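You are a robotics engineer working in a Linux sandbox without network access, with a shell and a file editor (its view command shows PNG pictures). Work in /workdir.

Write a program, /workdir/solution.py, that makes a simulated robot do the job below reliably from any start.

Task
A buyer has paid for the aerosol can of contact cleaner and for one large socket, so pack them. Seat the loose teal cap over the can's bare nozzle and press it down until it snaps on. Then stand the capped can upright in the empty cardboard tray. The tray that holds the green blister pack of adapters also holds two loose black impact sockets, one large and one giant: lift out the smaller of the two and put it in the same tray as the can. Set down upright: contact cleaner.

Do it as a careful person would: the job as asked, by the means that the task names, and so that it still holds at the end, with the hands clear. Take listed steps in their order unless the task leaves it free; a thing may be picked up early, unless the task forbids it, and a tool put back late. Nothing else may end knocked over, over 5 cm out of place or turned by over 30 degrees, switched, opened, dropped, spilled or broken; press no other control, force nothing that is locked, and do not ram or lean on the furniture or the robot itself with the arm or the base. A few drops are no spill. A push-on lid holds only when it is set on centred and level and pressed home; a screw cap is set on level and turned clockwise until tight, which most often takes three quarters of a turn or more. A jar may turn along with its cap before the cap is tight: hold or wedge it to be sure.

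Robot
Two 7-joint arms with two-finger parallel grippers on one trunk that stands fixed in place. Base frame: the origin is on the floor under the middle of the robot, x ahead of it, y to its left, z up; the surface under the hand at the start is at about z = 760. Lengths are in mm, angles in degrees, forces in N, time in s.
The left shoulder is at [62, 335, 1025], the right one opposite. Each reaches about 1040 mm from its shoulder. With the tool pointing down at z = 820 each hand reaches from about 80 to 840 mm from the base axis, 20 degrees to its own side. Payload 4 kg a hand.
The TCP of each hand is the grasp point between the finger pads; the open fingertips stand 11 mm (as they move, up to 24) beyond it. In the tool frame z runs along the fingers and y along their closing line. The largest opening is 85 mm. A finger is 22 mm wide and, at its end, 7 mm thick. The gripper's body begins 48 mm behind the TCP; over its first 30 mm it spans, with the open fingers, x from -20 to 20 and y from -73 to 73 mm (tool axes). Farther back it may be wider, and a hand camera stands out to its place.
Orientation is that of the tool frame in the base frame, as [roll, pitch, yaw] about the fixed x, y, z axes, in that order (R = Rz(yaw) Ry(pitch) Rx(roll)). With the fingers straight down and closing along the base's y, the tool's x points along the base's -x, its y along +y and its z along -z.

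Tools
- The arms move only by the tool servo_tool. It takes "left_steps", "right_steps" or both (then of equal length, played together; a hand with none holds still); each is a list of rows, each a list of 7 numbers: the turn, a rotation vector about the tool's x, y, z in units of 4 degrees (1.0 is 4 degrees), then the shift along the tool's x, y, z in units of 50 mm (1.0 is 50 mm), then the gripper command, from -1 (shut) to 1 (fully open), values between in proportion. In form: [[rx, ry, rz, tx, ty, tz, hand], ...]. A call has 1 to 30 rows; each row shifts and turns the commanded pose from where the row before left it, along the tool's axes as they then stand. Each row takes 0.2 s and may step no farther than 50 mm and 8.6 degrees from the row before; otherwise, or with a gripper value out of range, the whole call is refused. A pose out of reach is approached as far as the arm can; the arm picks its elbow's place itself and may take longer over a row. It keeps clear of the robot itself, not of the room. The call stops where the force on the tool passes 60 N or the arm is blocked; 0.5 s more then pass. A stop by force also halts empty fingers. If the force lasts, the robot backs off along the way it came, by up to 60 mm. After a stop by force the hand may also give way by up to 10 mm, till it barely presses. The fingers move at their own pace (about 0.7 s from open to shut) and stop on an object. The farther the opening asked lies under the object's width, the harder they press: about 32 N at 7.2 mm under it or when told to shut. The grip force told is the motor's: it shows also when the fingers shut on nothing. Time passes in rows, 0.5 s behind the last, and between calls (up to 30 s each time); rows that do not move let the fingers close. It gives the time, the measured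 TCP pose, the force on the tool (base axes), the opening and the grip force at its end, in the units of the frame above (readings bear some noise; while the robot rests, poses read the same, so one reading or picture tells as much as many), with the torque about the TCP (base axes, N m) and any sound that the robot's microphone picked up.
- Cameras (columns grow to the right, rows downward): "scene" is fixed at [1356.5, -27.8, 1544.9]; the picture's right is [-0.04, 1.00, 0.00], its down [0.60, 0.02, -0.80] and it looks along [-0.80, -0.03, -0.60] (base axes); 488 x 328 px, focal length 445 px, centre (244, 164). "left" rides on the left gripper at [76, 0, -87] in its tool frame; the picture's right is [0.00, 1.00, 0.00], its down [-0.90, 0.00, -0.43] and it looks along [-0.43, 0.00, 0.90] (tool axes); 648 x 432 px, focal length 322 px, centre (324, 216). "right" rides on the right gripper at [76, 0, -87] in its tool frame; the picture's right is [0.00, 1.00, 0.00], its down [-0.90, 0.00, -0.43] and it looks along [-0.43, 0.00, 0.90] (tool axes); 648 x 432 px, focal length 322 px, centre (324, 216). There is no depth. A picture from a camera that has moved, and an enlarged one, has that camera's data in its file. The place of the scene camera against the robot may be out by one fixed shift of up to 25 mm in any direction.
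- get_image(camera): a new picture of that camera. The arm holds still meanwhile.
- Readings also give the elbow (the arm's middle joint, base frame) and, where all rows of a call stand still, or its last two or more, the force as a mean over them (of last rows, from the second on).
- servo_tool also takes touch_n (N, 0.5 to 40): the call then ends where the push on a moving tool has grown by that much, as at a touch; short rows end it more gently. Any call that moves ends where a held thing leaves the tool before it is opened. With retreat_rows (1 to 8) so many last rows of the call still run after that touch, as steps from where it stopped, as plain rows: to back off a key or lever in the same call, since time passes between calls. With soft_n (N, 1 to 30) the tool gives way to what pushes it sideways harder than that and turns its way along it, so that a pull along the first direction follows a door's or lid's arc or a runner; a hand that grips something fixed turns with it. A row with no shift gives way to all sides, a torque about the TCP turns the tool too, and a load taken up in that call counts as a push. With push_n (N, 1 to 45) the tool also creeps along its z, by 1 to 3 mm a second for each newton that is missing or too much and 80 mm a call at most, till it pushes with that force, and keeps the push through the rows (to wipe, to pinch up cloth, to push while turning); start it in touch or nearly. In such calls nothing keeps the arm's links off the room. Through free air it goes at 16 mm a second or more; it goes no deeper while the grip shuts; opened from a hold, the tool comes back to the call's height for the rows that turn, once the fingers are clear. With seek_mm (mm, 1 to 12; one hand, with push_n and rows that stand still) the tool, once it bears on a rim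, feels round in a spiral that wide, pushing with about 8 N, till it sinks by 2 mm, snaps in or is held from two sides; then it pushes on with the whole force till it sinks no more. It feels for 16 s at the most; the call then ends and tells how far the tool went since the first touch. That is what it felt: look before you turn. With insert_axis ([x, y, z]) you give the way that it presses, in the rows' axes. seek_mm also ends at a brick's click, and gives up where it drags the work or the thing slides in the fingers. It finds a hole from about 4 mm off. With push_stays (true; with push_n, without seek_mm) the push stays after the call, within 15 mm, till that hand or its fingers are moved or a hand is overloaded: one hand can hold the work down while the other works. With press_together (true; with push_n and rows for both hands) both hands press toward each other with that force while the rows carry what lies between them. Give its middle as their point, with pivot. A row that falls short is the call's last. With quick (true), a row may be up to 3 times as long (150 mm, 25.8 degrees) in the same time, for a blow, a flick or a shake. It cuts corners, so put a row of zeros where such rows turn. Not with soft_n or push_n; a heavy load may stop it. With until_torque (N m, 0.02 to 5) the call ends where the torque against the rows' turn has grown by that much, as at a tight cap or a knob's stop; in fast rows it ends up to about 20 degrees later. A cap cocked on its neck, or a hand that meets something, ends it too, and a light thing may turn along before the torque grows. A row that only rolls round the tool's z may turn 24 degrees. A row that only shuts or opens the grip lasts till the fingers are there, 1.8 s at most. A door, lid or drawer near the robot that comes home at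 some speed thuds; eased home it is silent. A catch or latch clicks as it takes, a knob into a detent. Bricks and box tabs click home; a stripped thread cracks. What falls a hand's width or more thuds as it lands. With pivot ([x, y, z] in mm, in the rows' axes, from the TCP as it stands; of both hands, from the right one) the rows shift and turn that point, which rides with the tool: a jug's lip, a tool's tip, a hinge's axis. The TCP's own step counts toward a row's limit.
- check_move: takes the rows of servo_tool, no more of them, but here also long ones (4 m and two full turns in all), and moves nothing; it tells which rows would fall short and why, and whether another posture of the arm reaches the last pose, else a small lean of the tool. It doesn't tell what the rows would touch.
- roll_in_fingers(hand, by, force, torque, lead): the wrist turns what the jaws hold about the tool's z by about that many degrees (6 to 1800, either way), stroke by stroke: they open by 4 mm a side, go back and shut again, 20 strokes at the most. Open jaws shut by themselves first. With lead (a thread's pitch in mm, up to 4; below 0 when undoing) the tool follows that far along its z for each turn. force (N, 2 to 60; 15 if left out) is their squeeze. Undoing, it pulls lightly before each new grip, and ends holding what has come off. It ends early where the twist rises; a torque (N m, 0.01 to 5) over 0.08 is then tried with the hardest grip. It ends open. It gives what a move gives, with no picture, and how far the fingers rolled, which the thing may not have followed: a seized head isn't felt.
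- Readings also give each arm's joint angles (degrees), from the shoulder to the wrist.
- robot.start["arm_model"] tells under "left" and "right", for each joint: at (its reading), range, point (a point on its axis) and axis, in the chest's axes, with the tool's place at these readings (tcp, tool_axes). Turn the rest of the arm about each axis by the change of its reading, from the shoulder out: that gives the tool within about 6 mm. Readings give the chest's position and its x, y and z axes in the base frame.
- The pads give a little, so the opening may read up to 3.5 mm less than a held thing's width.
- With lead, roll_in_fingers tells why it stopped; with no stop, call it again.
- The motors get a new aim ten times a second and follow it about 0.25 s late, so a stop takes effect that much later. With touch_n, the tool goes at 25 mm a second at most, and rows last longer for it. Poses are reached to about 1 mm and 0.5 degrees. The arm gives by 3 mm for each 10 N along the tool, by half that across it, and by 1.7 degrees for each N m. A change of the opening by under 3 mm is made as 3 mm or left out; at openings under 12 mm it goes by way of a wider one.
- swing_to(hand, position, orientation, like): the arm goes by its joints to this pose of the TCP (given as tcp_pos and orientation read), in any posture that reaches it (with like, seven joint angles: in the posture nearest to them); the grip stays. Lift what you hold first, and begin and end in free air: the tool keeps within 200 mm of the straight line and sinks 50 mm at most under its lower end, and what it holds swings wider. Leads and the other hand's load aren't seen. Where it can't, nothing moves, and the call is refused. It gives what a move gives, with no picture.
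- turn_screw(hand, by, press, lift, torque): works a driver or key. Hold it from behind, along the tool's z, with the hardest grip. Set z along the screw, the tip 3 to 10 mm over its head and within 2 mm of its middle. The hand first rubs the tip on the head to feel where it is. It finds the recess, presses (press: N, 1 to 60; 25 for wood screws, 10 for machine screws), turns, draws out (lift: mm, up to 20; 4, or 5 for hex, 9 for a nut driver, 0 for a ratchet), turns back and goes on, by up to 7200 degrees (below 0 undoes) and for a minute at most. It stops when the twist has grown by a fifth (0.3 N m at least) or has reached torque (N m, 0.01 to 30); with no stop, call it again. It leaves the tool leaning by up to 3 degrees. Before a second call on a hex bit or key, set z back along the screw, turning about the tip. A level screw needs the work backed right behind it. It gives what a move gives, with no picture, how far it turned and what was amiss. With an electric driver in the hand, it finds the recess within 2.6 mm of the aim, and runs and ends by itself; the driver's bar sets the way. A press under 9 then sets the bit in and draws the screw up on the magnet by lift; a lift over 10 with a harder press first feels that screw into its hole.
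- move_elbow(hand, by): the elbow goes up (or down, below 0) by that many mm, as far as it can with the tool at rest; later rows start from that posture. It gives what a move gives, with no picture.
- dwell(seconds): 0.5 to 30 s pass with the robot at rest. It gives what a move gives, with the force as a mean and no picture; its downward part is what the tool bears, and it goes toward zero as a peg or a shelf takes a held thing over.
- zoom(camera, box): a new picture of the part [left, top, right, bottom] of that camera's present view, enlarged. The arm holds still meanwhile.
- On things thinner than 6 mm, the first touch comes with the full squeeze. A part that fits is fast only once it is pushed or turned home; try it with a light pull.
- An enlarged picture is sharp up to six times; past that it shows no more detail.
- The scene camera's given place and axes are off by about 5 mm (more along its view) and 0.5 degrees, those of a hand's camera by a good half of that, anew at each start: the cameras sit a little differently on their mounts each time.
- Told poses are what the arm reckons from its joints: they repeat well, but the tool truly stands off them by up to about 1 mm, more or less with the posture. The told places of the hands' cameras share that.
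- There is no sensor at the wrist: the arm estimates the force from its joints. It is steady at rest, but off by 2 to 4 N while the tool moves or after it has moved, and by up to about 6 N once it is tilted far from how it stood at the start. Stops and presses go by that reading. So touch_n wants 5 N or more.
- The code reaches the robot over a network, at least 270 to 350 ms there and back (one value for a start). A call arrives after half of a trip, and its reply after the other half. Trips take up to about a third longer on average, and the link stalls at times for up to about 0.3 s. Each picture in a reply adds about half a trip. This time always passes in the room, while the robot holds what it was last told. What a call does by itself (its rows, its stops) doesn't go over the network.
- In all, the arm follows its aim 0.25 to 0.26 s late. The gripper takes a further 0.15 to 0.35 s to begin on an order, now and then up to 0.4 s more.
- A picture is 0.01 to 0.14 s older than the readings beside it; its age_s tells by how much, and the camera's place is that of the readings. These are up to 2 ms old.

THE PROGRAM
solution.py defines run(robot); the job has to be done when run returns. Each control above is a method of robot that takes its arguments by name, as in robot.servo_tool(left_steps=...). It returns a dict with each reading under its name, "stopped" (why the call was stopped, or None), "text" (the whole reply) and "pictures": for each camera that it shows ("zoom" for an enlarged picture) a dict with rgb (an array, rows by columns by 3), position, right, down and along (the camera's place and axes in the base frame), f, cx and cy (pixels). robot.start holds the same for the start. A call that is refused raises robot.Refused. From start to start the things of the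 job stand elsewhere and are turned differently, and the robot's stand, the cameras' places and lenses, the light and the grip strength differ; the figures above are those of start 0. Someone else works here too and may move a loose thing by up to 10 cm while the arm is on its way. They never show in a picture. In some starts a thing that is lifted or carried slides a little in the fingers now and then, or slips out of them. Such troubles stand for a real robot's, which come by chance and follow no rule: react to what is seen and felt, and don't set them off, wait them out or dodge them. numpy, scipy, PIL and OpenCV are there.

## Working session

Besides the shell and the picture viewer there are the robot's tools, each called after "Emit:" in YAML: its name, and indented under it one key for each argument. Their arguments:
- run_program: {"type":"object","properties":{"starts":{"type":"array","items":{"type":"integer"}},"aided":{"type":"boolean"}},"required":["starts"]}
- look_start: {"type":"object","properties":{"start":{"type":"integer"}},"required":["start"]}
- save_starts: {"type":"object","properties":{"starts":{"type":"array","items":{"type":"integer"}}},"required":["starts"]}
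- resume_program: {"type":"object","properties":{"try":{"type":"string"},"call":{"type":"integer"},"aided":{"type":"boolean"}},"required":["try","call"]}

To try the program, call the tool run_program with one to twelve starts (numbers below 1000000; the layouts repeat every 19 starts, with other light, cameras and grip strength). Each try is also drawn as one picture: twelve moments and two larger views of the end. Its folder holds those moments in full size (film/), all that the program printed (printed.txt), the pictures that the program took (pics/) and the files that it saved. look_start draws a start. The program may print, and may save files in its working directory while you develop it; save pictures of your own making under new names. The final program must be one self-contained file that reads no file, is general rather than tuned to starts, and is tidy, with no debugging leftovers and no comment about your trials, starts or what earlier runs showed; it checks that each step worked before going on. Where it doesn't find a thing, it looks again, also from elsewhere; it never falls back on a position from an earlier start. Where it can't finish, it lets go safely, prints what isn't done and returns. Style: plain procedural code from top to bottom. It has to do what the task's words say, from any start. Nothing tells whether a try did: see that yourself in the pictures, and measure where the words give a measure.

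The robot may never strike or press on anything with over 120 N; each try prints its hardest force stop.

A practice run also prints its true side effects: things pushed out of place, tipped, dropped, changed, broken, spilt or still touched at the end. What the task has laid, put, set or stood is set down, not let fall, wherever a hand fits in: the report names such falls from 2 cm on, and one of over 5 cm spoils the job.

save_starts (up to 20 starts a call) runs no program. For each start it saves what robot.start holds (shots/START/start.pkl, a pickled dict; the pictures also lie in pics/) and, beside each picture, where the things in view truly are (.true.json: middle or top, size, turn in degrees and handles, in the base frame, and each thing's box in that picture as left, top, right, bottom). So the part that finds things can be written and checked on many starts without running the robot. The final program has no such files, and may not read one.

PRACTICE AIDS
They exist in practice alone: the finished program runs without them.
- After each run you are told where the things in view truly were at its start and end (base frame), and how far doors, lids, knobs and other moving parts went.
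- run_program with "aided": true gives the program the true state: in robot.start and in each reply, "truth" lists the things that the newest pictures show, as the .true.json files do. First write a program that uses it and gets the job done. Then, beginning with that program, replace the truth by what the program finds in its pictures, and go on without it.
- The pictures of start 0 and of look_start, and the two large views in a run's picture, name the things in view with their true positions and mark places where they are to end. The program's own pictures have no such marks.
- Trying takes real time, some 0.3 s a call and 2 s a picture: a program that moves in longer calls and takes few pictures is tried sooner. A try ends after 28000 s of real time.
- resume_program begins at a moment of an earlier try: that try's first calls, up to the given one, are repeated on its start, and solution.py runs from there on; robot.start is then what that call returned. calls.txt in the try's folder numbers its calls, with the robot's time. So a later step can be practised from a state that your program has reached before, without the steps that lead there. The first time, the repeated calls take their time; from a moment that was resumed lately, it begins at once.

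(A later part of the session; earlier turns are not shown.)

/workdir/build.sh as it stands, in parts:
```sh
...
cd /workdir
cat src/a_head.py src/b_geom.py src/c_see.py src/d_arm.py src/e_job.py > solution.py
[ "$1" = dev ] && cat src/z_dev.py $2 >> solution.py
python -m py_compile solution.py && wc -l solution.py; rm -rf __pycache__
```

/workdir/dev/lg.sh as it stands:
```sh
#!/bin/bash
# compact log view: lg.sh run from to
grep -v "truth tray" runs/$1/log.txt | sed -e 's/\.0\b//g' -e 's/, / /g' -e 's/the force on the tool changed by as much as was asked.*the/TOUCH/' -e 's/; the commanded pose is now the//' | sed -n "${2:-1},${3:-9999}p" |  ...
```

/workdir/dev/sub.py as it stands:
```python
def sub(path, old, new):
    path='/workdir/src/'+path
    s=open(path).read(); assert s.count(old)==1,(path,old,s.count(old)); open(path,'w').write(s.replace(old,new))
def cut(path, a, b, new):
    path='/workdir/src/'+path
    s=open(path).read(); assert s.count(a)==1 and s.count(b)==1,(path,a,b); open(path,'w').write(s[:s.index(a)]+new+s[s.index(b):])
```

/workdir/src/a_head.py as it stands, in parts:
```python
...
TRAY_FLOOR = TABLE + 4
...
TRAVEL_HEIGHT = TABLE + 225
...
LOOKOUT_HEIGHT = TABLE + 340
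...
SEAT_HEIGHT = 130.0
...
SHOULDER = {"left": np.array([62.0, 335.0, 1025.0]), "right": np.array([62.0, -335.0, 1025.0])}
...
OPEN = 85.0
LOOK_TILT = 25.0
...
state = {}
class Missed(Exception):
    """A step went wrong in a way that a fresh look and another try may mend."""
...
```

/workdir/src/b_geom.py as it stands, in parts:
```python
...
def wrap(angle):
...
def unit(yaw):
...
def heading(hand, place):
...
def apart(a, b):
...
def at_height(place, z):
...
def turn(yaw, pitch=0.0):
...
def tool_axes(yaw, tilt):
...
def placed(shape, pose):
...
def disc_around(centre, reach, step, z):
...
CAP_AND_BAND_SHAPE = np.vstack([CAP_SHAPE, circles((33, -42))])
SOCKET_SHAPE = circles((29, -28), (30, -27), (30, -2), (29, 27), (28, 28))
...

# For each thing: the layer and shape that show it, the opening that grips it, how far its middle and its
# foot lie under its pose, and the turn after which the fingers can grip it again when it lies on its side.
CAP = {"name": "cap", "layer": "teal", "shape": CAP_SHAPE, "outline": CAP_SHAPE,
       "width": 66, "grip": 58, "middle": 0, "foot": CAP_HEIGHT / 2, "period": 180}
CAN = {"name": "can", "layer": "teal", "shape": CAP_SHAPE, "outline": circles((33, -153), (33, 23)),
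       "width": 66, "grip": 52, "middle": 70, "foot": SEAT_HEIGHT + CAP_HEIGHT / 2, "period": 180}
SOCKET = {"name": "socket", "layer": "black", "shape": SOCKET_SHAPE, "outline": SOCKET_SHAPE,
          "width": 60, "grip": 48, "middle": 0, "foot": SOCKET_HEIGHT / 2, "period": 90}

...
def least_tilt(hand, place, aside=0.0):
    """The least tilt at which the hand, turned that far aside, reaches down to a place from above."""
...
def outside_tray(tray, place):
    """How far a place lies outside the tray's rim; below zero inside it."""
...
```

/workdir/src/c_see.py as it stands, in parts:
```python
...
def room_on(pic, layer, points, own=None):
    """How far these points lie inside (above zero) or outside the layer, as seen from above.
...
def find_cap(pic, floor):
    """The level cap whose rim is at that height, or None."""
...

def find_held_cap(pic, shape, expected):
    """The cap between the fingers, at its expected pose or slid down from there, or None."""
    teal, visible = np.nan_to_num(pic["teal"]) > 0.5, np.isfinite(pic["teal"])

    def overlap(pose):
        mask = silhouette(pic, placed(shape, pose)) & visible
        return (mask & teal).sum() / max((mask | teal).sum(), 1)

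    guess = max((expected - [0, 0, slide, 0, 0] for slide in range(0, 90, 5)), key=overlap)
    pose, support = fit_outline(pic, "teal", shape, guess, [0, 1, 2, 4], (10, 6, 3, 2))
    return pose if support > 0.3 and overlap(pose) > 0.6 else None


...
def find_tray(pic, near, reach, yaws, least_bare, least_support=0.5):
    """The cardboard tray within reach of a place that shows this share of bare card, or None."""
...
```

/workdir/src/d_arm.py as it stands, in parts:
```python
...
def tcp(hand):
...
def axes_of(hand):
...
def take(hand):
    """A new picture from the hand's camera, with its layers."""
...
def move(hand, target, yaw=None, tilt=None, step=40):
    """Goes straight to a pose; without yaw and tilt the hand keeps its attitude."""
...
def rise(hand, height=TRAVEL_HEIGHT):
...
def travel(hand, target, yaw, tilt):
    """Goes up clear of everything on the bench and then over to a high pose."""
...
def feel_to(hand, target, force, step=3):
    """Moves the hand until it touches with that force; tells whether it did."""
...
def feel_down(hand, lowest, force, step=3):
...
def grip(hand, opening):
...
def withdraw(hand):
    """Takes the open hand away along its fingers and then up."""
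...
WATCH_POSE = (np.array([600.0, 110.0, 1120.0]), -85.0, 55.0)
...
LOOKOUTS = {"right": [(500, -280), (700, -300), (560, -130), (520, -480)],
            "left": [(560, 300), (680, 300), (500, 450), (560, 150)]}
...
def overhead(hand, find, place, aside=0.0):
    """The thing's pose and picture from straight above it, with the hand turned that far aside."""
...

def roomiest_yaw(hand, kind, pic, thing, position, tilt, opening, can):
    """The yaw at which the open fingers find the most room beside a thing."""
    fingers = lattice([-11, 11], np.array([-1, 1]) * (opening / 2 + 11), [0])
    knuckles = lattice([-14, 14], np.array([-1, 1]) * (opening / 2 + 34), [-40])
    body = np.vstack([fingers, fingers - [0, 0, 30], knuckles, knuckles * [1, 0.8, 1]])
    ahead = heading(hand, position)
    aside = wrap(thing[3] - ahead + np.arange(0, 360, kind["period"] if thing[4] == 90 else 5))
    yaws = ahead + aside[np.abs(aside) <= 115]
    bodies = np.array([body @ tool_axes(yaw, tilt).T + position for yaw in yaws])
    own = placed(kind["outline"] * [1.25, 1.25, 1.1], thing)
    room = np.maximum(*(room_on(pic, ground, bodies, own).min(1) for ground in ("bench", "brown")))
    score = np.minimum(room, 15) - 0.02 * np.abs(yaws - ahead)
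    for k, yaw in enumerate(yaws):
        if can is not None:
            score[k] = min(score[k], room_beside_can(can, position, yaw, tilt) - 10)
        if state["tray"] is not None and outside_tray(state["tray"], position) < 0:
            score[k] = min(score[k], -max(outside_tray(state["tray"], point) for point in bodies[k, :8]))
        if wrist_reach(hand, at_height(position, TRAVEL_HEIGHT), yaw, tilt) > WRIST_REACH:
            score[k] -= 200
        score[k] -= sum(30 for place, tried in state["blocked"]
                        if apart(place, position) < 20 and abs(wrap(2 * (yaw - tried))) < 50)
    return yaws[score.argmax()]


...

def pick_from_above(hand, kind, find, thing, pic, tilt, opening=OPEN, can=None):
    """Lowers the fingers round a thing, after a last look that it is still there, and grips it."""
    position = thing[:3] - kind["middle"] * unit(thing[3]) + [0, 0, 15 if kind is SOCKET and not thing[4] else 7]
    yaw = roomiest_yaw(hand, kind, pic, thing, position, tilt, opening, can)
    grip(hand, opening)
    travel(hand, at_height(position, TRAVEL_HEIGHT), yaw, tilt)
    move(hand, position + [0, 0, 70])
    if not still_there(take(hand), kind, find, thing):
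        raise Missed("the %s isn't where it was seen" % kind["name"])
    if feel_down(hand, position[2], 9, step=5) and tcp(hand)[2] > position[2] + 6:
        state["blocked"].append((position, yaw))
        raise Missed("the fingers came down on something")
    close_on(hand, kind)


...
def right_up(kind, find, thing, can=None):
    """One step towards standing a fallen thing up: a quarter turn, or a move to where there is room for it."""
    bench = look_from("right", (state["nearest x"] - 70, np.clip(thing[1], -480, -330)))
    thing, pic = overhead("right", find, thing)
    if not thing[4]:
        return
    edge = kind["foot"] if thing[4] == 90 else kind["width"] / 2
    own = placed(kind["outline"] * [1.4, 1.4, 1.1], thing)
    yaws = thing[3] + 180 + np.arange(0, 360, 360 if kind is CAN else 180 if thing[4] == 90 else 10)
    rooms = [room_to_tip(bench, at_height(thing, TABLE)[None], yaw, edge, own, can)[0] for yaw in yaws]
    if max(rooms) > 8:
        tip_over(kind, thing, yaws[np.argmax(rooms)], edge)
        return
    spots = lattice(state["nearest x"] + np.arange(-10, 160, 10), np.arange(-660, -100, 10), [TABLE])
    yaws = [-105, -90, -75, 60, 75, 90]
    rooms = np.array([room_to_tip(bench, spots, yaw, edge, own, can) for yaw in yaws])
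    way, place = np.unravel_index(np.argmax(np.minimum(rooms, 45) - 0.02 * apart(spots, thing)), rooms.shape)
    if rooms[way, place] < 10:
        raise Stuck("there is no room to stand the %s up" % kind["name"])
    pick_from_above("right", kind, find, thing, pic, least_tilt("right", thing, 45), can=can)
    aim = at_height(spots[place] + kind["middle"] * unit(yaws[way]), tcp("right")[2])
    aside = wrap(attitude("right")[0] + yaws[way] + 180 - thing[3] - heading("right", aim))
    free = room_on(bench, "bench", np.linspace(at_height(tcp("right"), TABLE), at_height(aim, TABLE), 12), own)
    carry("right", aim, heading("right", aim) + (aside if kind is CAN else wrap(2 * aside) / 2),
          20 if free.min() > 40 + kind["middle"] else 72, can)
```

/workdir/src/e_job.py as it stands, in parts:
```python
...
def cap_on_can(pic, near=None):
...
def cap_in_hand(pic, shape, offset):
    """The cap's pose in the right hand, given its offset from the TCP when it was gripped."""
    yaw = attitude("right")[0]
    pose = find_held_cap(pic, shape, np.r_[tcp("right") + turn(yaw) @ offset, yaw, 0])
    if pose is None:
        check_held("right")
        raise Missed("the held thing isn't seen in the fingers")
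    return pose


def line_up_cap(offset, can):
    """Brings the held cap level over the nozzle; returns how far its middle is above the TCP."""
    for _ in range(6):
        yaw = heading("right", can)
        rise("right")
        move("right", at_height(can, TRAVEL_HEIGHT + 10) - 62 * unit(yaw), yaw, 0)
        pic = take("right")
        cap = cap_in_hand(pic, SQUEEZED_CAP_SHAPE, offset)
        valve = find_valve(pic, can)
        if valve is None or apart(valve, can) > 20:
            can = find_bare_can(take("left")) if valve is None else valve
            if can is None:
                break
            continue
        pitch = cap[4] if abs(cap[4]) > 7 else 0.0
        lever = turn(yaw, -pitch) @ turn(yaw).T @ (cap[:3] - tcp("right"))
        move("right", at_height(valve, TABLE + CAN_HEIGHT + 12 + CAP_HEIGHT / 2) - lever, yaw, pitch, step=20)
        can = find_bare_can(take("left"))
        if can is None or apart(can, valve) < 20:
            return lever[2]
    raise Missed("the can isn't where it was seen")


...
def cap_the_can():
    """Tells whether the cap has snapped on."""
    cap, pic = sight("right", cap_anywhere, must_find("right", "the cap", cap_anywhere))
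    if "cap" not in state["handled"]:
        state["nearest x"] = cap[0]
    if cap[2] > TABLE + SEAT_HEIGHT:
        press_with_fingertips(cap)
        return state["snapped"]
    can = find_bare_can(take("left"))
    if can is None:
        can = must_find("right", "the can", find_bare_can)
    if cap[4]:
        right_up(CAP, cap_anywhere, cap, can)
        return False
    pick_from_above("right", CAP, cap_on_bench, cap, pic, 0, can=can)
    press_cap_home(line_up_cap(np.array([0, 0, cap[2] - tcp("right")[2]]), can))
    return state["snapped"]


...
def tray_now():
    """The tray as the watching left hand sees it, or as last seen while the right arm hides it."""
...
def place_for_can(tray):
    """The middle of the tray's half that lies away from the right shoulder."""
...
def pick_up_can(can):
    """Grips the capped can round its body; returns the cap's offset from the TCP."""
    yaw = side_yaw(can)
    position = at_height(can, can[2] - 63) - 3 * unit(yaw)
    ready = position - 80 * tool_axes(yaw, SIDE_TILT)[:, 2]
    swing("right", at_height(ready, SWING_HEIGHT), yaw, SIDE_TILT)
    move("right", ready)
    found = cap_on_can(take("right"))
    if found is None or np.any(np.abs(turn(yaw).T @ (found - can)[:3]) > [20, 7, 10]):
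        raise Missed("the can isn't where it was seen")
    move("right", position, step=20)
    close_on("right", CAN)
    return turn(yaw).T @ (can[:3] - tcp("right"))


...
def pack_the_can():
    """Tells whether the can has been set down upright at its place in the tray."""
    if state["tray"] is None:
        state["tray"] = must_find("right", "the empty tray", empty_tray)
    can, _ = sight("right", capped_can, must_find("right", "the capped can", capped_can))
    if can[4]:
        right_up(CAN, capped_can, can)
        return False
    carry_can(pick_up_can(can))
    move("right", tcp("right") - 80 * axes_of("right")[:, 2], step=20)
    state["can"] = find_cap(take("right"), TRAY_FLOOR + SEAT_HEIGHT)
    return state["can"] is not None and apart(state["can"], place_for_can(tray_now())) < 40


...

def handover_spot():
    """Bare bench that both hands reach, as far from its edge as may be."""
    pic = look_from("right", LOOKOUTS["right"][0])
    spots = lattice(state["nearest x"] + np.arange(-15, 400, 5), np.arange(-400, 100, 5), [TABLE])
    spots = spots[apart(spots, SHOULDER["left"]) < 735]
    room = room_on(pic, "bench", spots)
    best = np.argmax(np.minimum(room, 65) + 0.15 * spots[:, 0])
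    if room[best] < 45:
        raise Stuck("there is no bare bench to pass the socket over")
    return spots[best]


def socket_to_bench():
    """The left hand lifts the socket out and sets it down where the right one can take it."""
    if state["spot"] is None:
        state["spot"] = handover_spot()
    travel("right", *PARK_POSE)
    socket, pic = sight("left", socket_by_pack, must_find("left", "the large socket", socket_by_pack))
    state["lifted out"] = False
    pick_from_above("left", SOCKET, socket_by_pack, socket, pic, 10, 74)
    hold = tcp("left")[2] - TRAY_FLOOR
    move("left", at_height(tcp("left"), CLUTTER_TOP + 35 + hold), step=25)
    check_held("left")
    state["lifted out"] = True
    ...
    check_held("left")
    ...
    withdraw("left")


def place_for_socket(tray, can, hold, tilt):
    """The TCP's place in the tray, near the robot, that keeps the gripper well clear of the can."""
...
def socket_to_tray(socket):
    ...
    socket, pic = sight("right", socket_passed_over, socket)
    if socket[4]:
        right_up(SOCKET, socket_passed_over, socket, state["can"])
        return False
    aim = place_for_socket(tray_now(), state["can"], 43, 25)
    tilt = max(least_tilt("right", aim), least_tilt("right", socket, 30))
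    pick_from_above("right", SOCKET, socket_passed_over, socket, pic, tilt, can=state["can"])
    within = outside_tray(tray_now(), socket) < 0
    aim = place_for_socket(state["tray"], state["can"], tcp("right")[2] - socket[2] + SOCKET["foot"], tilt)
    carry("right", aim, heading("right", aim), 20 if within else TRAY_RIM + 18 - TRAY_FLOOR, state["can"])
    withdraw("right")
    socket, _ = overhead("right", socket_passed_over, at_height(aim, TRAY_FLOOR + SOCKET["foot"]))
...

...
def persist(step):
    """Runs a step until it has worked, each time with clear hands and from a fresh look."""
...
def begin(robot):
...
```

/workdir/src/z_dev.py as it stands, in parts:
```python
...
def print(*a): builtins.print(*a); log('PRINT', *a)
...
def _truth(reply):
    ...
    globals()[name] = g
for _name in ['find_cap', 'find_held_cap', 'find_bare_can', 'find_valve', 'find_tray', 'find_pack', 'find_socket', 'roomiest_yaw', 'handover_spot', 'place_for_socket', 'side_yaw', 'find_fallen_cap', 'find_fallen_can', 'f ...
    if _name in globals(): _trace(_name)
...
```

Emit:
run_program:
  starts: [16,22,26,28,30,33]
  aided: true

```text
start 16: the program ran to its end; ended at 534 s after 287 calls; force stops 0; side effects: socket large was dropped, not set down; large impact socket was let fall 5 cm into its place; picture: runs/019_start16/film.png
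truly, at the start (base frame, mm): contact cleaner can middle [559.0, -142.0, 841.0], turned -89.0 degrees; sold tray top [800.0, -260.0, 764.0], turned -90.0 degrees; large impact socket middle [637.0, 325.0, 792.0], turned -52.0 degrees; lid middle [510.0, -250.0, 783.0], turned -90.0 degrees; impact socket middle [480.0, 86.0, 794.0], turned -34.0 degrees; socket middle [468.0, 161.0, 794.0], turned -21.0 degrees; impact socket middle [570.0, 105.0, 796.0], turned -4.0 degrees; socket middle [537.0, 180.0, 796.0], turned -86.0 degrees; sliding t-bar middle [604.0, 234.0, 838.0], turned 175.0 degrees; sliding head middle [617.0, 233.0, 838.0], slid to 0.0 (shut -171.0, open 197.0); impact socket middle [597.0, 166.0, 795.0], turned -17.0 degrees; heavy socket tray middle [601.0, 118.0, 790.0], turned -90.0 degrees; impact socket middle [663.0, 74.0, 794.0], turned -57.0 degrees; drive adapter middle [687.0, 201.0, 827.0], turned -6.0 degrees; impact socket middle [648.0, 186.0, 790.0], turned -59.0 degrees; impact socket middle [687.0, 136.0, 794.0], turned -26.0 degrees
truly, at the end (base frame, mm): contact cleaner can middle [858.0, -262.0, 844.0], turned -141.0 degrees; sold tray top [800.0, -260.0, 764.0], turned -90.0 degrees; large impact socket middle [683.0, -174.0, 792.0], turned 108.0 degrees; lid middle [858.0, -262.0, 916.0], turned -113.0 degrees; sold tray middle [800.0, -260.0, 787.0], turned -90.0 degrees; socket middle [874.0, -62.0, 780.0], turned 3.0 degrees; sliding head middle [617.0, 233.0, 838.0], slid to 0.0 (shut -171.0, open 197.0); sliding t-bar middle [604.0, 234.0, 838.0], turned 175.0 degrees; impact socket middle [749.0, 63.0, 794.0], turned -71.0 degrees; impact socket middle [663.0, 74.0, 794.0], turned -57.0 degrees; drive adapter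 middle [687.0, 201.0, 827.0], turned -6.0 degrees; impact socket middle [570.0, 105.0, 796.0], turned -4.0 degrees; impact socket middle [597.0, 166.0, 795.0], turned -17.0 degrees; deep socket middle [929.0, -77.0, 791.0], turned 7.0 degrees; socket middle [537.0, 180.0, 796.0], turned -86.0 degrees; impact socket middle [687.0, 136.0, 794.0], turned -26.0 degrees
truly, parts that move: sliding head slides from -171 (shut) to 197 (open) mm: 0 at the start, 0 to 0 on the way, 0 at the end
Trying again: forced fall of cap
Trying again: forced fall of socket
Trying again: the fingers came down on something
Trying again: the fingers came down on something
Trying again: the fingers came down on something
Trying again: the fingers came down on something
Trying again: the fingers came down on something
Trying again: the fingers came down on something
Trying again: the fingers came down on something
Trying again: the fingers came down on something
Trying again: the fingers came down on something
Trying again: the fingers came down on something
Trying again: the fingers came down on something
Trying again: the fingers came down on something
Stopped: it didn't work in 16 tries. Not done: put the socket in the tray; check the tray.

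start 22: the program ran to its end; ended at 432 s after 227 calls; force stops 0; side effects: none; picture: runs/019_start22/film.png
truly, at the start (base frame, mm): contact cleaner can middle [465.0, -119.0, 841.0], turned -89.0 degrees; sold tray top [750.0, -260.0, 764.0], turned -90.0 degrees; large impact socket middle [587.0, 325.0, 792.0], turned -52.0 degrees; lid middle [460.0, -250.0, 783.0], turned -90.0 degrees; impact socket middle [430.0, 86.0, 794.0], turned -34.0 degrees; socket middle [418.0, 161.0, 794.0], turned -21.0 degrees; socket middle [487.0, 180.0, 796.0], turned -86.0 degrees; impact socket middle [520.0, 105.0, 796.0], turned -4.0 degrees; sliding t-bar middle [554.0, 234.0, 838.0], turned 175.0 degrees; sliding head middle [567.0, 233.0, 838.0], slid to 0.0 (shut -171.0, open 197.0); impact socket middle [547.0, 166.0, 795.0], turned -17.0 degrees; heavy socket tray middle [551.0, 118.0, 790.0], turned -90.0 degrees; drive adapter middle [637.0, 201.0, 827.0], turned -6.0 degrees; impact socket middle [613.0, 74.0, 794.0], turned -57.0 degrees; impact socket middle [598.0, 186.0, 790.0], turned -59.0 degrees
truly, at the end (base frame, mm): contact cleaner can middle [804.0, -262.0, 844.0], turned -159.0 degrees; sold tray top [750.0, -260.0, 764.0], turned -90.0 degrees; large impact socket middle [668.0, -220.0, 792.0], turned 100.0 degrees; lid middle [804.0, -262.0, 916.0], turned 60.0 degrees; sold tray middle [750.0, -260.0, 787.0], turned -90.0 degrees; drive adapter middle [637.0, 201.0, 827.0], turned -6.0 degrees; sliding head middle [567.0, 233.0, 838.0], slid to 0.0 (shut -171.0, open 197.0); sliding t-bar middle [554.0, 234.0, 838.0], turned 175.0 degrees; impact socket middle [613.0, 74.0, 794.0], turned -57.0 degrees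; impact socket middle [637.0, 136.0, 794.0], turned -26.0 degrees; impact socket middle [520.0, 105.0, 796.0], turned -4.0 degrees; impact socket middle [547.0, 166.0, 795.0], turned -17.0 degrees; deep socket middle [879.0, -77.0, 791.0], turned 7.0 degrees; impact socket middle [598.0, 186.0, 790.0], turned -59.0 degrees; socket middle [824.0, -62.0, 780.0], turned 3.0 degrees; drive adapter middle [676.0, 213.0, 810.0], turned -77.0 degrees
truly, parts that move: sliding head slides from -171 (shut) to 197 (open) mm: 0 at the start, 0 to 0 on the way, 0 at the end; pliers handle turns from 0 (shut) to 32 (open) degrees: 0.8 at the start, 0.8 to 0.8 on the way, 0.8 at the end
Trying again: forced fall of cap
Trying again: the can slid in the fingers
Trying again: the socket isn't where it was seen
Done: the capped can and the large socket stand in the tray.

start 26: the program ran to its end; ended at 90 s after 58 calls; force stops 0; side effects: lubricant can/cap on the floor; picture: runs/019_start26/film.png
truly, at the start (base frame, mm): contact cleaner can middle [571.0, -400.0, 841.0], turned 74.0 degrees; sold tray top [850.0, -310.0, 764.0], turned -90.0 degrees; large impact socket middle [687.0, 275.0, 792.0], turned -52.0 degrees; impact socket middle [530.0, 36.0, 794.0], turned -34.0 degrees; socket middle [518.0, 111.0, 794.0], turned -21.0 degrees; impact socket middle [620.0, 55.0, 796.0], turned -4.0 degrees; lid middle [560.0, -300.0, 783.0], turned -90.0 degrees; socket middle [587.0, 130.0, 796.0], turned -86.0 degrees; sliding t-bar middle [654.0, 184.0, 838.0], turned 175.0 degrees; impact socket middle [647.0, 116.0, 795.0], turned -17.0 degrees; sliding head middle [667.0, 183.0, 838.0], slid to 0.0 (shut -171.0, open 197.0); heavy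 socket tray middle [651.0, 68.0, 790.0], turned -90.0 degrees; impact socket middle [713.0, 24.0, 794.0], turned -57.0 degrees; drive adapter middle [737.0, 151.0, 827.0], turned -6.0 degrees
truly, at the end (base frame, mm): contact cleaner can middle [571.0, -400.0, 841.0], turned 74.0 degrees; sold tray top [850.0, -310.0, 764.0], turned -90.0 degrees; large impact socket middle [687.0, 275.0, 792.0], turned -52.0 degrees; sliding t-bar middle [654.0, 184.0, 838.0], turned 175.0 degrees; sliding head middle [667.0, 183.0, 838.0], slid to 0.0 (shut -171.0, open 197.0); socket middle [587.0, 130.0, 796.0], turned -86.0 degrees; drive adapter middle [737.0, 151.0, 827.0], turned -6.0 degrees; impact socket middle [647.0, 116.0, 795.0], turned -17.0 degrees; impact socket middle [620.0, 55.0, 796.0], turned -4.0 degrees; socket middle [518.0, 111.0, 794.0], turned -21.0 degrees; impact socket middle [530.0, 36.0, 794.0], turned -34.0 degrees; impact socket middle [698.0, 136.0, 790.0], turned -59.0 degrees; heavy socket tray middle [651.0, 68.0, 790.0], turned -90.0 degrees; impact socket middle [737.0, 86.0, 794.0], turned -26.0 degrees; impact socket middle [713.0, 24.0, 794.0], turned -57.0 degrees; drive adapter middle [776.0, 163.0, 810.0], turned -77.0 degrees
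truly, parts that move: sliding head slides from -171 (shut) to 197 (open) mm: 0 at the start, 0 to 0 on the way, 0 at the end
Trying again: forced fall of cap
Trying again: the cap isn't to be seen
Trying again: the cap isn't to be seen
Stopped: the cap isn't to be seen. Not done: snap the cap on; stand the can in the tray; put the socket in the tray; check the tray.

start 28: the program ran to its end; ended at 502 s after 292 calls; force stops 0; side effects: none; picture: runs/019_start28/film.png
truly, at the start (base frame, mm): contact cleaner can middle [527.0, -155.0, 841.0], turned 84.0 degrees; sold tray top [800.0, -260.0, 764.0], turned -90.0 degrees; large impact socket middle [637.0, 325.0, 792.0], turned -52.0 degrees; impact socket middle [570.0, 105.0, 796.0], turned -4.0 degrees; impact socket middle [480.0, 86.0, 794.0], turned -34.0 degrees; sliding t-bar middle [604.0, 234.0, 838.0], turned 175.0 degrees; sliding head middle [617.0, 233.0, 838.0], slid to 0.0 (shut -171.0, open 197.0); socket middle [537.0, 180.0, 796.0], turned -86.0 degrees; impact socket middle [597.0, 166.0, 795.0], turned -17.0 degrees; socket middle [468.0, 161.0, 794.0], turned -21.0 degrees; impact socket middle [663.0, 74.0, 794.0], turned -57.0 degrees; drive adapter middle [687.0, 201.0, 827.0], turned -6.0 degrees; heavy socket tray middle [601.0, 118.0, 790.0], turned -90.0 degrees; impact socket middle [687.0, 136.0, 794.0], turned -26.0 degrees; impact socket middle [648.0, 186.0, 790.0], turned -59.0 degrees; lid middle [510.0, -250.0, 783.0], turned -90.0 degrees
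truly, at the end (base frame, mm): contact cleaner can middle [852.0, -252.0, 844.0], turned 33.0 degrees; sold tray top [800.0, -260.0, 764.0], turned -90.0 degrees; large impact socket middle [720.0, -214.0, 792.0], turned 100.0 degrees; lid middle [852.0, -252.0, 916.0], turned 161.0 degrees; sold tray middle [800.0, -260.0, 787.0], turned -90.0 degrees; sliding head middle [617.0, 233.0, 838.0], slid to 0.0 (shut -171.0, open 197.0); sliding t-bar middle [604.0, 234.0, 838.0], turned 175.0 degrees; drive adapter middle [687.0, 201.0, 827.0], turned -6.0 degrees; impact socket middle [570.0, 105.0, 796.0], turned -4.0 degrees; impact socket middle [597.0, 166.0, 795.0], turned -17.0 degrees; deep socket middle [929.0, -77.0, 791.0], turned 7.0 degrees; impact socket middle [663.0, 74.0, 794.0], turned -57.0 degrees; socket middle [874.0, -62.0, 780.0], turned 3.0 degrees; socket middle [537.0, 180.0, 796.0], turned -86.0 degrees; impact socket middle [687.0, 136.0, 794.0], turned -26.0 degrees; impact socket middle [648.0, 186.0, 790.0], turned -59.0 degrees
truly, parts that move: sliding head slides from -171 (shut) to 197 (open) mm: 0 at the start, 0 to 0 on the way, 0 at the end
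Trying again: forced fall of cap
Trying again: the can slid in the fingers
Trying again: the held thing slipped out
Trying again: forced fall of socket
Trying again: forced fall of socket
Trying again: the fingers didn't get hold of the socket
Trying again: the held thing slipped out
Trying again: the held thing slipped out
Done: the capped can and the large socket stand in the tray.

start 30: the program ran to its end; ended at 635 s after 344 calls; force stops 0; side effects: none; picture: runs/019_start30/film.png
truly, at the start (base frame, mm): contact cleaner can middle [629.0, -74.0, 841.0], turned 106.0 degrees; sold tray top [850.0, -260.0, 764.0], turned -90.0 degrees; large impact socket middle [687.0, 325.0, 792.0], turned -52.0 degrees; socket middle [518.0, 161.0, 794.0], turned -21.0 degrees; impact socket middle [530.0, 86.0, 794.0], turned -34.0 degrees; socket middle [587.0, 180.0, 796.0], turned -86.0 degrees; sliding t-bar middle [654.0, 234.0, 838.0], turned 175.0 degrees; impact socket middle [620.0, 105.0, 796.0], turned -4.0 degrees; sliding head middle [667.0, 233.0, 838.0], slid to 0.0 (shut -171.0, open 197.0); impact socket middle [647.0, 166.0, 795.0], turned -17.0 degrees; lid middle [560.0, -250.0, 783.0], turned -90.0 degrees; heavy socket tray middle [651.0, 118.0, 790.0], turned -90.0 degrees; drive adapter middle [737.0, 201.0, 827.0], turned -6.0 degrees; impact socket middle [698.0, 186.0, 790.0], turned -59.0 degrees; giant impact socket middle [611.0, 364.0, 806.0], turned -122.0 degrees; impact socket middle [713.0, 74.0, 794.0], turned -57.0 degrees
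truly, at the end (base frame, mm): contact cleaner can middle [904.0, -259.0, 844.0], turned 68.0 degrees; sold tray top [850.0, -260.0, 764.0], turned -90.0 degrees; large impact socket middle [687.0, 325.0, 792.0], turned -52.0 degrees; lid middle [904.0, -259.0, 916.0], turned -27.0 degrees; sold tray middle [850.0, -260.0, 787.0], turned -90.0 degrees; ratchet handle middle [845.0, -475.0, 777.0], turned 0.0 degrees; sliding t-bar middle [654.0, 234.0, 838.0], turned 175.0 degrees; sliding head middle [667.0, 233.0, 838.0], slid to 0.0 (shut -171.0, open 197.0); impact socket middle [620.0, 105.0, 796.0], turned -4.0 degrees; socket middle [587.0, 180.0, 796.0], turned -86.0 degrees; impact socket middle [647.0, 166.0, 795.0], turned -17.0 degrees; impact socket middle [530.0, 86.0, 794.0], turned -34.0 degrees; drive adapter middle [737.0, 201.0, 827.0], turned -6.0 degrees; extension bar middle [835.0, -520.0, 771.0], turned 0.0 degrees; socket middle [518.0, 161.0, 794.0], turned -21.0 degrees; socket middle [924.0, -62.0, 780.0], turned 3.0 degrees
truly, parts that move: sliding head slides from -171 (shut) to 197 (open) mm: 0 at the start, 0 to 0 on the way, 0 at the end; pliers handle turns from 0 (shut) to 32 (open) degrees: 0.8 at the start, 0.8 to 0.8 on the way, 0.8 at the end
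Trying again: forced fall of cap
Trying again: the can isn't where it was seen
Trying again: the can isn't where it was seen
Trying again: the can isn't where it was seen
Trying again: the can isn't where it was seen
Trying again: the can isn't where it was seen
Trying again: the can isn't where it was seen
Trying again: the can isn't where it was seen
Trying again: the can isn't where it was seen
Trying again: the can isn't where it was seen
Trying again: the can isn't where it was seen
Trying again: the can isn't where it was seen
Trying again: the can isn't where it was seen
Trying again: the can isn't where it was seen
Trying again: the can isn't where it was seen
Trying again: the can isn't where it was seen
Stopped: it didn't work in 16 tries. Not done: stand the can in the tray; put the socket in the tray; check the tray.

start 33: the program ran to its end; ended at 690 s after 321 calls; force stops 0; side effects: socket large tipped; socket large was dropped, not set down; large impact socket was let fall 9 cm into its place; picture: runs/019_start33/film.png
truly, at the start (base frame, mm): contact cleaner can middle [475.0, -216.0, 841.0], turned 101.0 degrees; sold tray top [750.0, -360.0, 764.0], turned -90.0 degrees; large impact socket middle [587.0, 225.0, 792.0], turned -52.0 degrees; sliding t-bar middle [554.0, 134.0, 838.0], turned 175.0 degrees; sliding head middle [567.0, 133.0, 838.0], slid to 0.0 (shut -171.0, open 197.0); drive adapter middle [637.0, 101.0, 827.0], turned -6.0 degrees; impact socket middle [547.0, 66.0, 795.0], turned -17.0 degrees; socket middle [487.0, 80.0, 796.0], turned -86.0 degrees; impact socket middle [520.0, 5.0, 796.0], turned -4.0 degrees; impact socket middle [598.0, 86.0, 790.0], turned -59.0 degrees; impact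 socket middle [637.0, 36.0, 794.0], turned -26.0 degrees; impact socket middle [613.0, -26.0, 794.0], turned -57.0 degrees; socket middle [418.0, 61.0, 794.0], turned -21.0 degrees; heavy socket tray middle [551.0, 19.0, 790.0], turned -90.0 degrees; drive adapter middle [676.0, 113.0, 810.0], turned -77.0 degrees; impact socket middle [430.0, -14.0, 794.0], turned -34.0 degrees
truly, at the end (base frame, mm): contact cleaner can middle [811.0, -358.0, 844.0], turned 39.0 degrees; sold tray top [750.0, -360.0, 764.0], turned -90.0 degrees; large impact socket middle [484.0, -56.0, 793.0], turned -173.0 degrees; sliding head middle [567.0, 133.0, 838.0], slid to 0.0 (shut -171.0, open 197.0); sliding t-bar middle [554.0, 134.0, 838.0], turned 175.0 degrees; drive adapter middle [637.0, 101.0, 827.0], turned -6.0 degrees; impact socket middle [547.0, 66.0, 795.0], turned -17.0 degrees; impact socket middle [598.0, 86.0, 790.0], turned -59.0 degrees; socket middle [487.0, 80.0, 796.0], turned -86.0 degrees; drive adapter middle [676.0, 113.0, 810.0], turned -77.0 degrees; giant impact socket middle [511.0, 264.0, 806.0], turned -122.0 degrees; extension bar middle [594.0, 122.0, 774.0], turned 178.0 degrees; impact socket middle [637.0, 36.0, 794.0], turned -26.0 degrees; impact socket middle [520.0, 6.0, 796.0], turned -5.0 degrees; impact socket middle [679.0, 74.0, 789.0], turned -77.0 degrees; impact socket tray middle [569.0, 299.0, 804.0], turned -90.0 degrees
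truly, parts that move: sliding head slides from -171 (shut) to 197 (open) mm: 0 at the start, 0 to 0 on the way, 0 at the end; pliers handle turns from 0 (shut) to 32 (open) degrees: 13 at the start, 13 to 13 on the way, 13 at the end; clear pliers case lid turns from 0 (shut) to 170 (open) degrees: -0 at the start, -0 to -0 on the way, -0 at the end; pliers handle turns from 0 (shut) to 32 (open) degrees: 2.6 at the start, 2.6 to 2.6 on the way, 2.6 at the end
Trying again: forced fall of cap
Trying again: forced fall of socket
Trying again: the thing isn't where it was seen
Trying again: the thing isn't where it was seen
Trying again: the thing isn't where it was seen
Trying again: the thing isn't where it was seen
Trying again: the large socket isn't to be seen
Trying again: the large socket isn't to be seen
Trying again: the thing isn't where it was seen
Stopped: the large socket isn't to be seen. Not done: put the socket in the tray; check the tray.
```

```bash
cd /workdir && dev/lg.sh 019_start30 | grep -B6 -m2 "PRINT" | tail -7 | cut -c1-150; dev/lg.sh 019_start28 | grep "PRINT\|truth sock\|left the tool\|FORCED\|tip_over\|carry" | cut -c1-120 | tail -32; python dev/drops.py runs/019*; n=$(grep -B2 -m2 PRINT runs/019_start30/log.txt | grep -o "pic[0-9]*" | tail -1 | tr -d pic); W=520 python dev/show.py /tmp/a.png 3 runs/019_start30/p0${n}_*.pkl $(ls runs/019_start16/*right.pkl | tail -1) $(ls runs/019_start33/*left.pkl | tail -1)
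```

```text
    t257.5 r [844.2 -267.4 1062] [4.8 24.9] F [1.2 0.2 1.6] gap 85.1 0.1 J [3 58 -11 14 10 82 -1] el 1246  
    t258.6 r [843.3 -266.5 1060.4] [4.8 24.9] F [2.2 -0.7 2.4] gap 85.1 0 J [3 58 -11 16 10 82 -1] el 1251  
    t265 r [825.1 -267.3 1060.4] [5 70] F [4.7 -0.7 2] gap 85.1 0 J [-17 40 -34 95 -29 -26 45] el 1351  
    t266.9 r [825.9 -266.3 881.6] [5 70.1] F [5.1 -0.4 0.7] gap 85.1 0.1 J [-18 62 -36 99 -10 -47 38] el 1228  
   find_cap ['pic54' 890] -> [907.8 -258.7 913 0 0] 0.0s
   find_cap ['pic54' 894] -> None 0.0s
PRINT Trying again: the can isn't where it was seen
PRINT Trying again: forced fall of socket
        truth sock [ 576. -255.  858.] tilt 0 yaw 171
        truth sock [ 739. -235.  792.] tilt 180 yaw 11
FORCED ('socket' 'right') 1 4
PRINT Trying again: forced fall of socket
        truth sock [ 740. -236.  863.] tilt 179 yaw 11
        truth sock [ 521. -330.  863.] tilt 180 yaw -79
        truth sock [ 521. -330.  822.] tilt 179 yaw -79
        truth sock [ 521. -331.  788.] tilt 180 yaw -79
   carry ['right' [519.6 -330 798.4] -55.1 72 [850.8 -253.1 917 0 0]] -> None 0.0s
        truth sock [ 510. -278.  788.] tilt 180 yaw -76
        truth sock [ 506. -254.  788.] tilt 180 yaw -75
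PRINT Trying again: the fingers didn't get hold of the socket
        truth sock [ 517. -313.  791.] tilt 95 yaw -22
        truth sock [ 516. -313.  790.] tilt 91 yaw 5
        truth sock [ 516. -312.  790.] tilt 92 yaw 1
   tip_over ['socket' [505.8 -256 788 0 180] 280 30] -> None 0.0s
        truth sock [ 517. -312.  789.] tilt 91 yaw 5
        truth sock [ 528. -370.  788.] tilt 0 yaw 87
   tip_over ['socket' [515.8 -313 790 101.4 90] 281.4 28] -> None 0.0s
    t440.1 r [528.6 -371.5 877] [-3.3 0] F [-1.8 -3.9 1.5] gap 48 0.1 J [-23 35 -27 95 19 54 -15] el 1370  the held thin
        truth sock [ 552. -319.  788.] tilt 0 yaw 91
PRINT Trying again: the held thing slipped out
    t461.7 r [552.6 -320.8 875.6] [1.1 0.1] F [-1.6 -0.8 0.9] gap 48 0.1 J [-16 38 -27 91 20 56 -16] el 1359  the held t
        truth sock [ 546. -321.  788.] tilt 0 yaw 91
PRINT Trying again: the held thing slipped out
        truth sock [ 547. -323.  860.] tilt 0 yaw 91
        truth sock [ 720. -214.  860.] tilt 0 yaw 100
        truth sock [ 720. -215.  823.] tilt 0 yaw 100
        truth sock [ 720. -214.  792.] tilt 0 yaw 100
   carry ['right' [719.9 -215.3 806.5] 10.3 68 [850.8 -253.1 917 0 0]] -> None 0.0s
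PRINT Done: the capped can and the large socket stand in the tray.
019_start28 l [635.8, 325.9, 940.6, 113.2, 10.1] no truth
019_start28 sock r from [ 528 -371  807] at [ 529 -372  877] yaw -3 tilt 0 -> off 57 dir 65 z 788 tilt 0
019_start28 sock r from [ 553 -320  807] at [ 553 -321  876] yaw 1 tilt 0 -> off 6 dir -178 z 788 tilt 0
```

View /tmp/a.png

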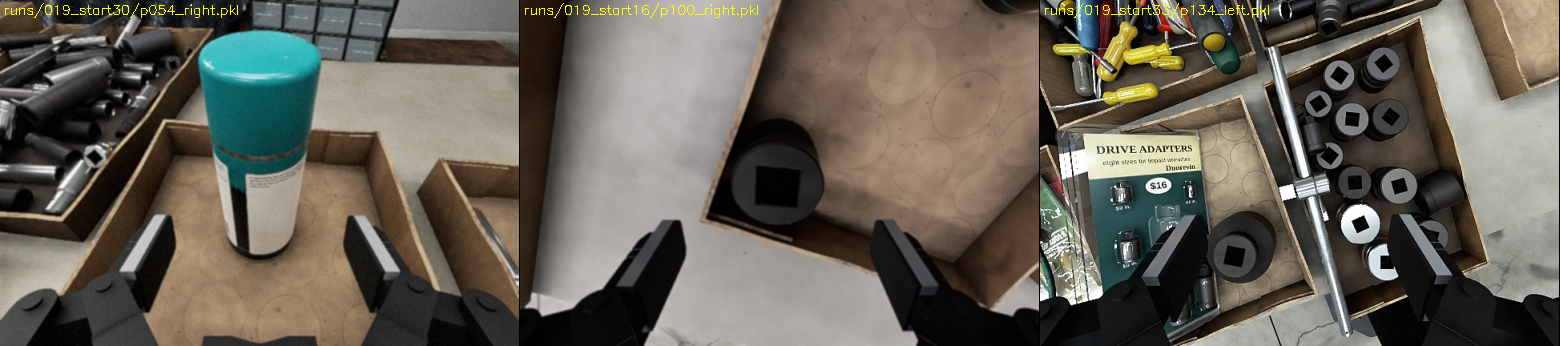

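```bash
cd /workdir && python - <<'EOF'
import sys; sys.path.insert(0,'dev')
from sub import *
sub('c_see.py','''def find_held_cap(pic, shape, expected):
    """The cap between the fingers, at its expected pose or slid down from there, or None."""''','''def find_close_cap(pic, shape, expected):
    """The cap in or just before the fingers, at its expected pose or slid down from there, or None."""''')
sub('e_job.py','pose = find_held_cap(','pose = find_close_cap(')
sub('z_dev.py',"'find_held_cap'","'find_close_cap', 'slide_clear'")
sub('e_job.py','''    found = cap_on_can(take("right"))
    if found is None or np.any(np.abs(turn(yaw).T @ (found - can)[:3]) > [20, 7, 10]):
''','''    found = find_close_cap(take("right"), CAP_AND_BAND_SHAPE, np.r_[can[:3], yaw, 0])
    if found is None or np.any(np.abs(turn(yaw).T @ (found - can)[:3]) > [15, 7, 15]):
''')
sub('e_job.py','''    move("right", tcp("right") - 80 * axes_of("right")[:, 2], step=20)
    state["can"] = find_cap(take("right"), TRAY_FLOOR + SEAT_HEIGHT)
    return state["can"] is not None and apart(state["can"], place_for_can(tray_now())) < 40
''','''    place = at_height(tcp("right"), can[2])
    withdraw("right")
    state["can"], _ = overhead("right", cap_on_can, place)
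    return apart(state["can"], place_for_can(tray_now())) < 40
''')
sub('e_job.py','''62 * unit(yaw), yaw, 0)''','''62 * unit(yaw), yaw, 0, step=25)''')
sub('b_geom.py','''# For each thing: the layer and shape that show it, the opening that grips it, how far its middle and its
# foot lie under its pose, and the turn after which the fingers can grip it again when it lies on its side.''','''# For each thing: the layer and shape that show it, the openings that go round it and grip it, how far its
# middle and its foot lie under its pose, and the turn between the ways to grip it when it lies on its side.''')
sub('b_geom.py','"width": 66, "grip": 58,','"width": 66, "open": OPEN, "grip": 58,')
sub('b_geom.py','"width": 66, "grip": 52,','"width": 66, "open": OPEN, "grip": 52,')
sub('b_geom.py','"width": 60, "grip": 48,','"width": 60, "open": 74, "grip": 48,')
sub('d_arm.py','def roomiest_yaw(hand, kind, pic, thing, position, tilt, opening, can):','def roomiest_yaw(hand, kind, pic, thing, position, tilt, can):')
sub('d_arm.py','(opening / 2 + 11)','(kind["open"] / 2 + 11)')
sub('d_arm.py','(opening / 2 + 34)','(kind["open"] / 2 + 34)')
sub('d_arm.py','tilt, opening=OPEN, can=None):','tilt, can=None):')
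sub('d_arm.py','''position, tilt, opening, can)
    grip(hand, opening)''','''position, tilt, can)
    grip(hand, kind["open"])''')
sub('d_arm.py','least_tilt("right", thing, 45), can=can)','least_tilt("right", thing, 45), can)')
sub('d_arm.py','''        score[k] -= sum(30 for place, tried in state["blocked"]
                        if apart(place, position) < 20 and abs(wrap(2 * (yaw - tried))) < 50)
''','''        score[k] -= sum(30 for tried in blocked_yaws(thing) if abs(wrap(2 * (yaw - tried))) < 50)
''')
sub('d_arm.py','def roomiest_yaw(','''def blocked_yaws(thing):
    """The yaws at which the fingers couldn't get down beside the thing where it is now."""
    return [yaw for place, yaw in state["blocked"] if apart(place, thing) < 15]


def roomiest_yaw(''')
sub('d_arm.py','state["blocked"].append((position, yaw))','state["blocked"].append((thing, yaw))')
sub('e_job.py','cap, pic, 0, can=can)','cap, pic, 0, can)')
sub('e_job.py','socket, pic, 10, 74)','socket, pic, 10)')
sub('e_job.py','socket, pic, tilt, can=state["can"])','socket, pic, tilt, state["can"])')
sub('e_job.py','def handover_spot(','''def free_if_hemmed_in(hand, socket, pic, ground):
    """Where the fingers can't get round the socket, their shut tips draw it out to where there is room."""
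    if len(blocked_yaws(socket)) < 2:
        return
    state["blocked"].clear()
    spots = disc_around(socket, 45, 5, socket[2])
    way = spots[room_on(pic, ground, spots, placed(SOCKET_SHAPE * 1.25, socket)).argmax()] - socket[:3]
    yaw = heading(hand, socket) + wrap(4 * (socket[3] - heading(hand, socket))) / 4
    tilt = least_tilt(hand, socket, 45)
    on_top = socket[:3] + [0, 0, SOCKET["foot"]] - 24 * tool_axes(yaw, tilt)[:, 2]
    grip(hand, 0)
    travel(hand, at_height(on_top, TRAVEL_HEIGHT), yaw, tilt)
    move(hand, on_top + [0, 0, 20])
    feel_down(hand, on_top[2] - 15, 8)
    feel_to(hand, tcp(hand) + way, 20)
    rise(hand)
    raise Missed("the socket was hemmed in")


def handover_spot(''')
sub('e_job.py','''    state["lifted out"] = False
''','''    state["lifted out"] = False
    free_if_hemmed_in("left", socket, pic, "brown")
''')
sub('e_job.py','''    if socket[4]:
        right_up(SOCKET''','''    within = outside_tray(tray_now(), socket) < 0
    free_if_hemmed_in("right", socket, pic, "card" if within else "bench")
    if socket[4]:
        right_up(SOCKET''')
sub('e_job.py','aim = place_for_socket(tray_now(), state["can"], 43, 25)','aim = place_for_socket(state["tray"], state["can"], 43, 25)')
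sub('e_job.py','''    within = outside_tray(tray_now(), socket) < 0
    aim = place_for_socket(state["tray"], state["can"], tcp''','''    aim = place_for_socket(tray_now(), state["can"], tcp''')
EOF
cat > dev/e5.py <<'EOF'
def run(robot):
    begin(robot); _truth(robot.start)
    for h in SHOULDER: withdraw(h)
    travel("right", at_height(LOOKOUTS["right"][0], LOOKOUT_HEIGHT), 0, LOOK_TILT); travel("left", *WATCH_POSE); take('left'); take('right')
    state['tray']=find_tray(take('left'),(750,-300),300,range(-90,90,15),0.6)
    state['can'],_=overhead('right',cap_on_can,at_height(place_for_can(state['tray']),917))
    state['nearest x']=state['tray'][0]-290; state['spot']=state['tray'][:3]+[-200,185,-27]; state['lifted out']=True; state['handled']|={'socket'}
    persist(pack_the_socket); print('done')
EOF
./build.sh dev dev/e5.py; grep -B3 FORCED runs/019_start16/log.txt | grep -o "t[0-9.]* r" | tail -1;  grep -n " 3[0-9][0-9]\.\| 2[89][0-9]\." runs/019_start16/calls.txt | head -0
```

```text
1260 solution.py
t213.7 r
```

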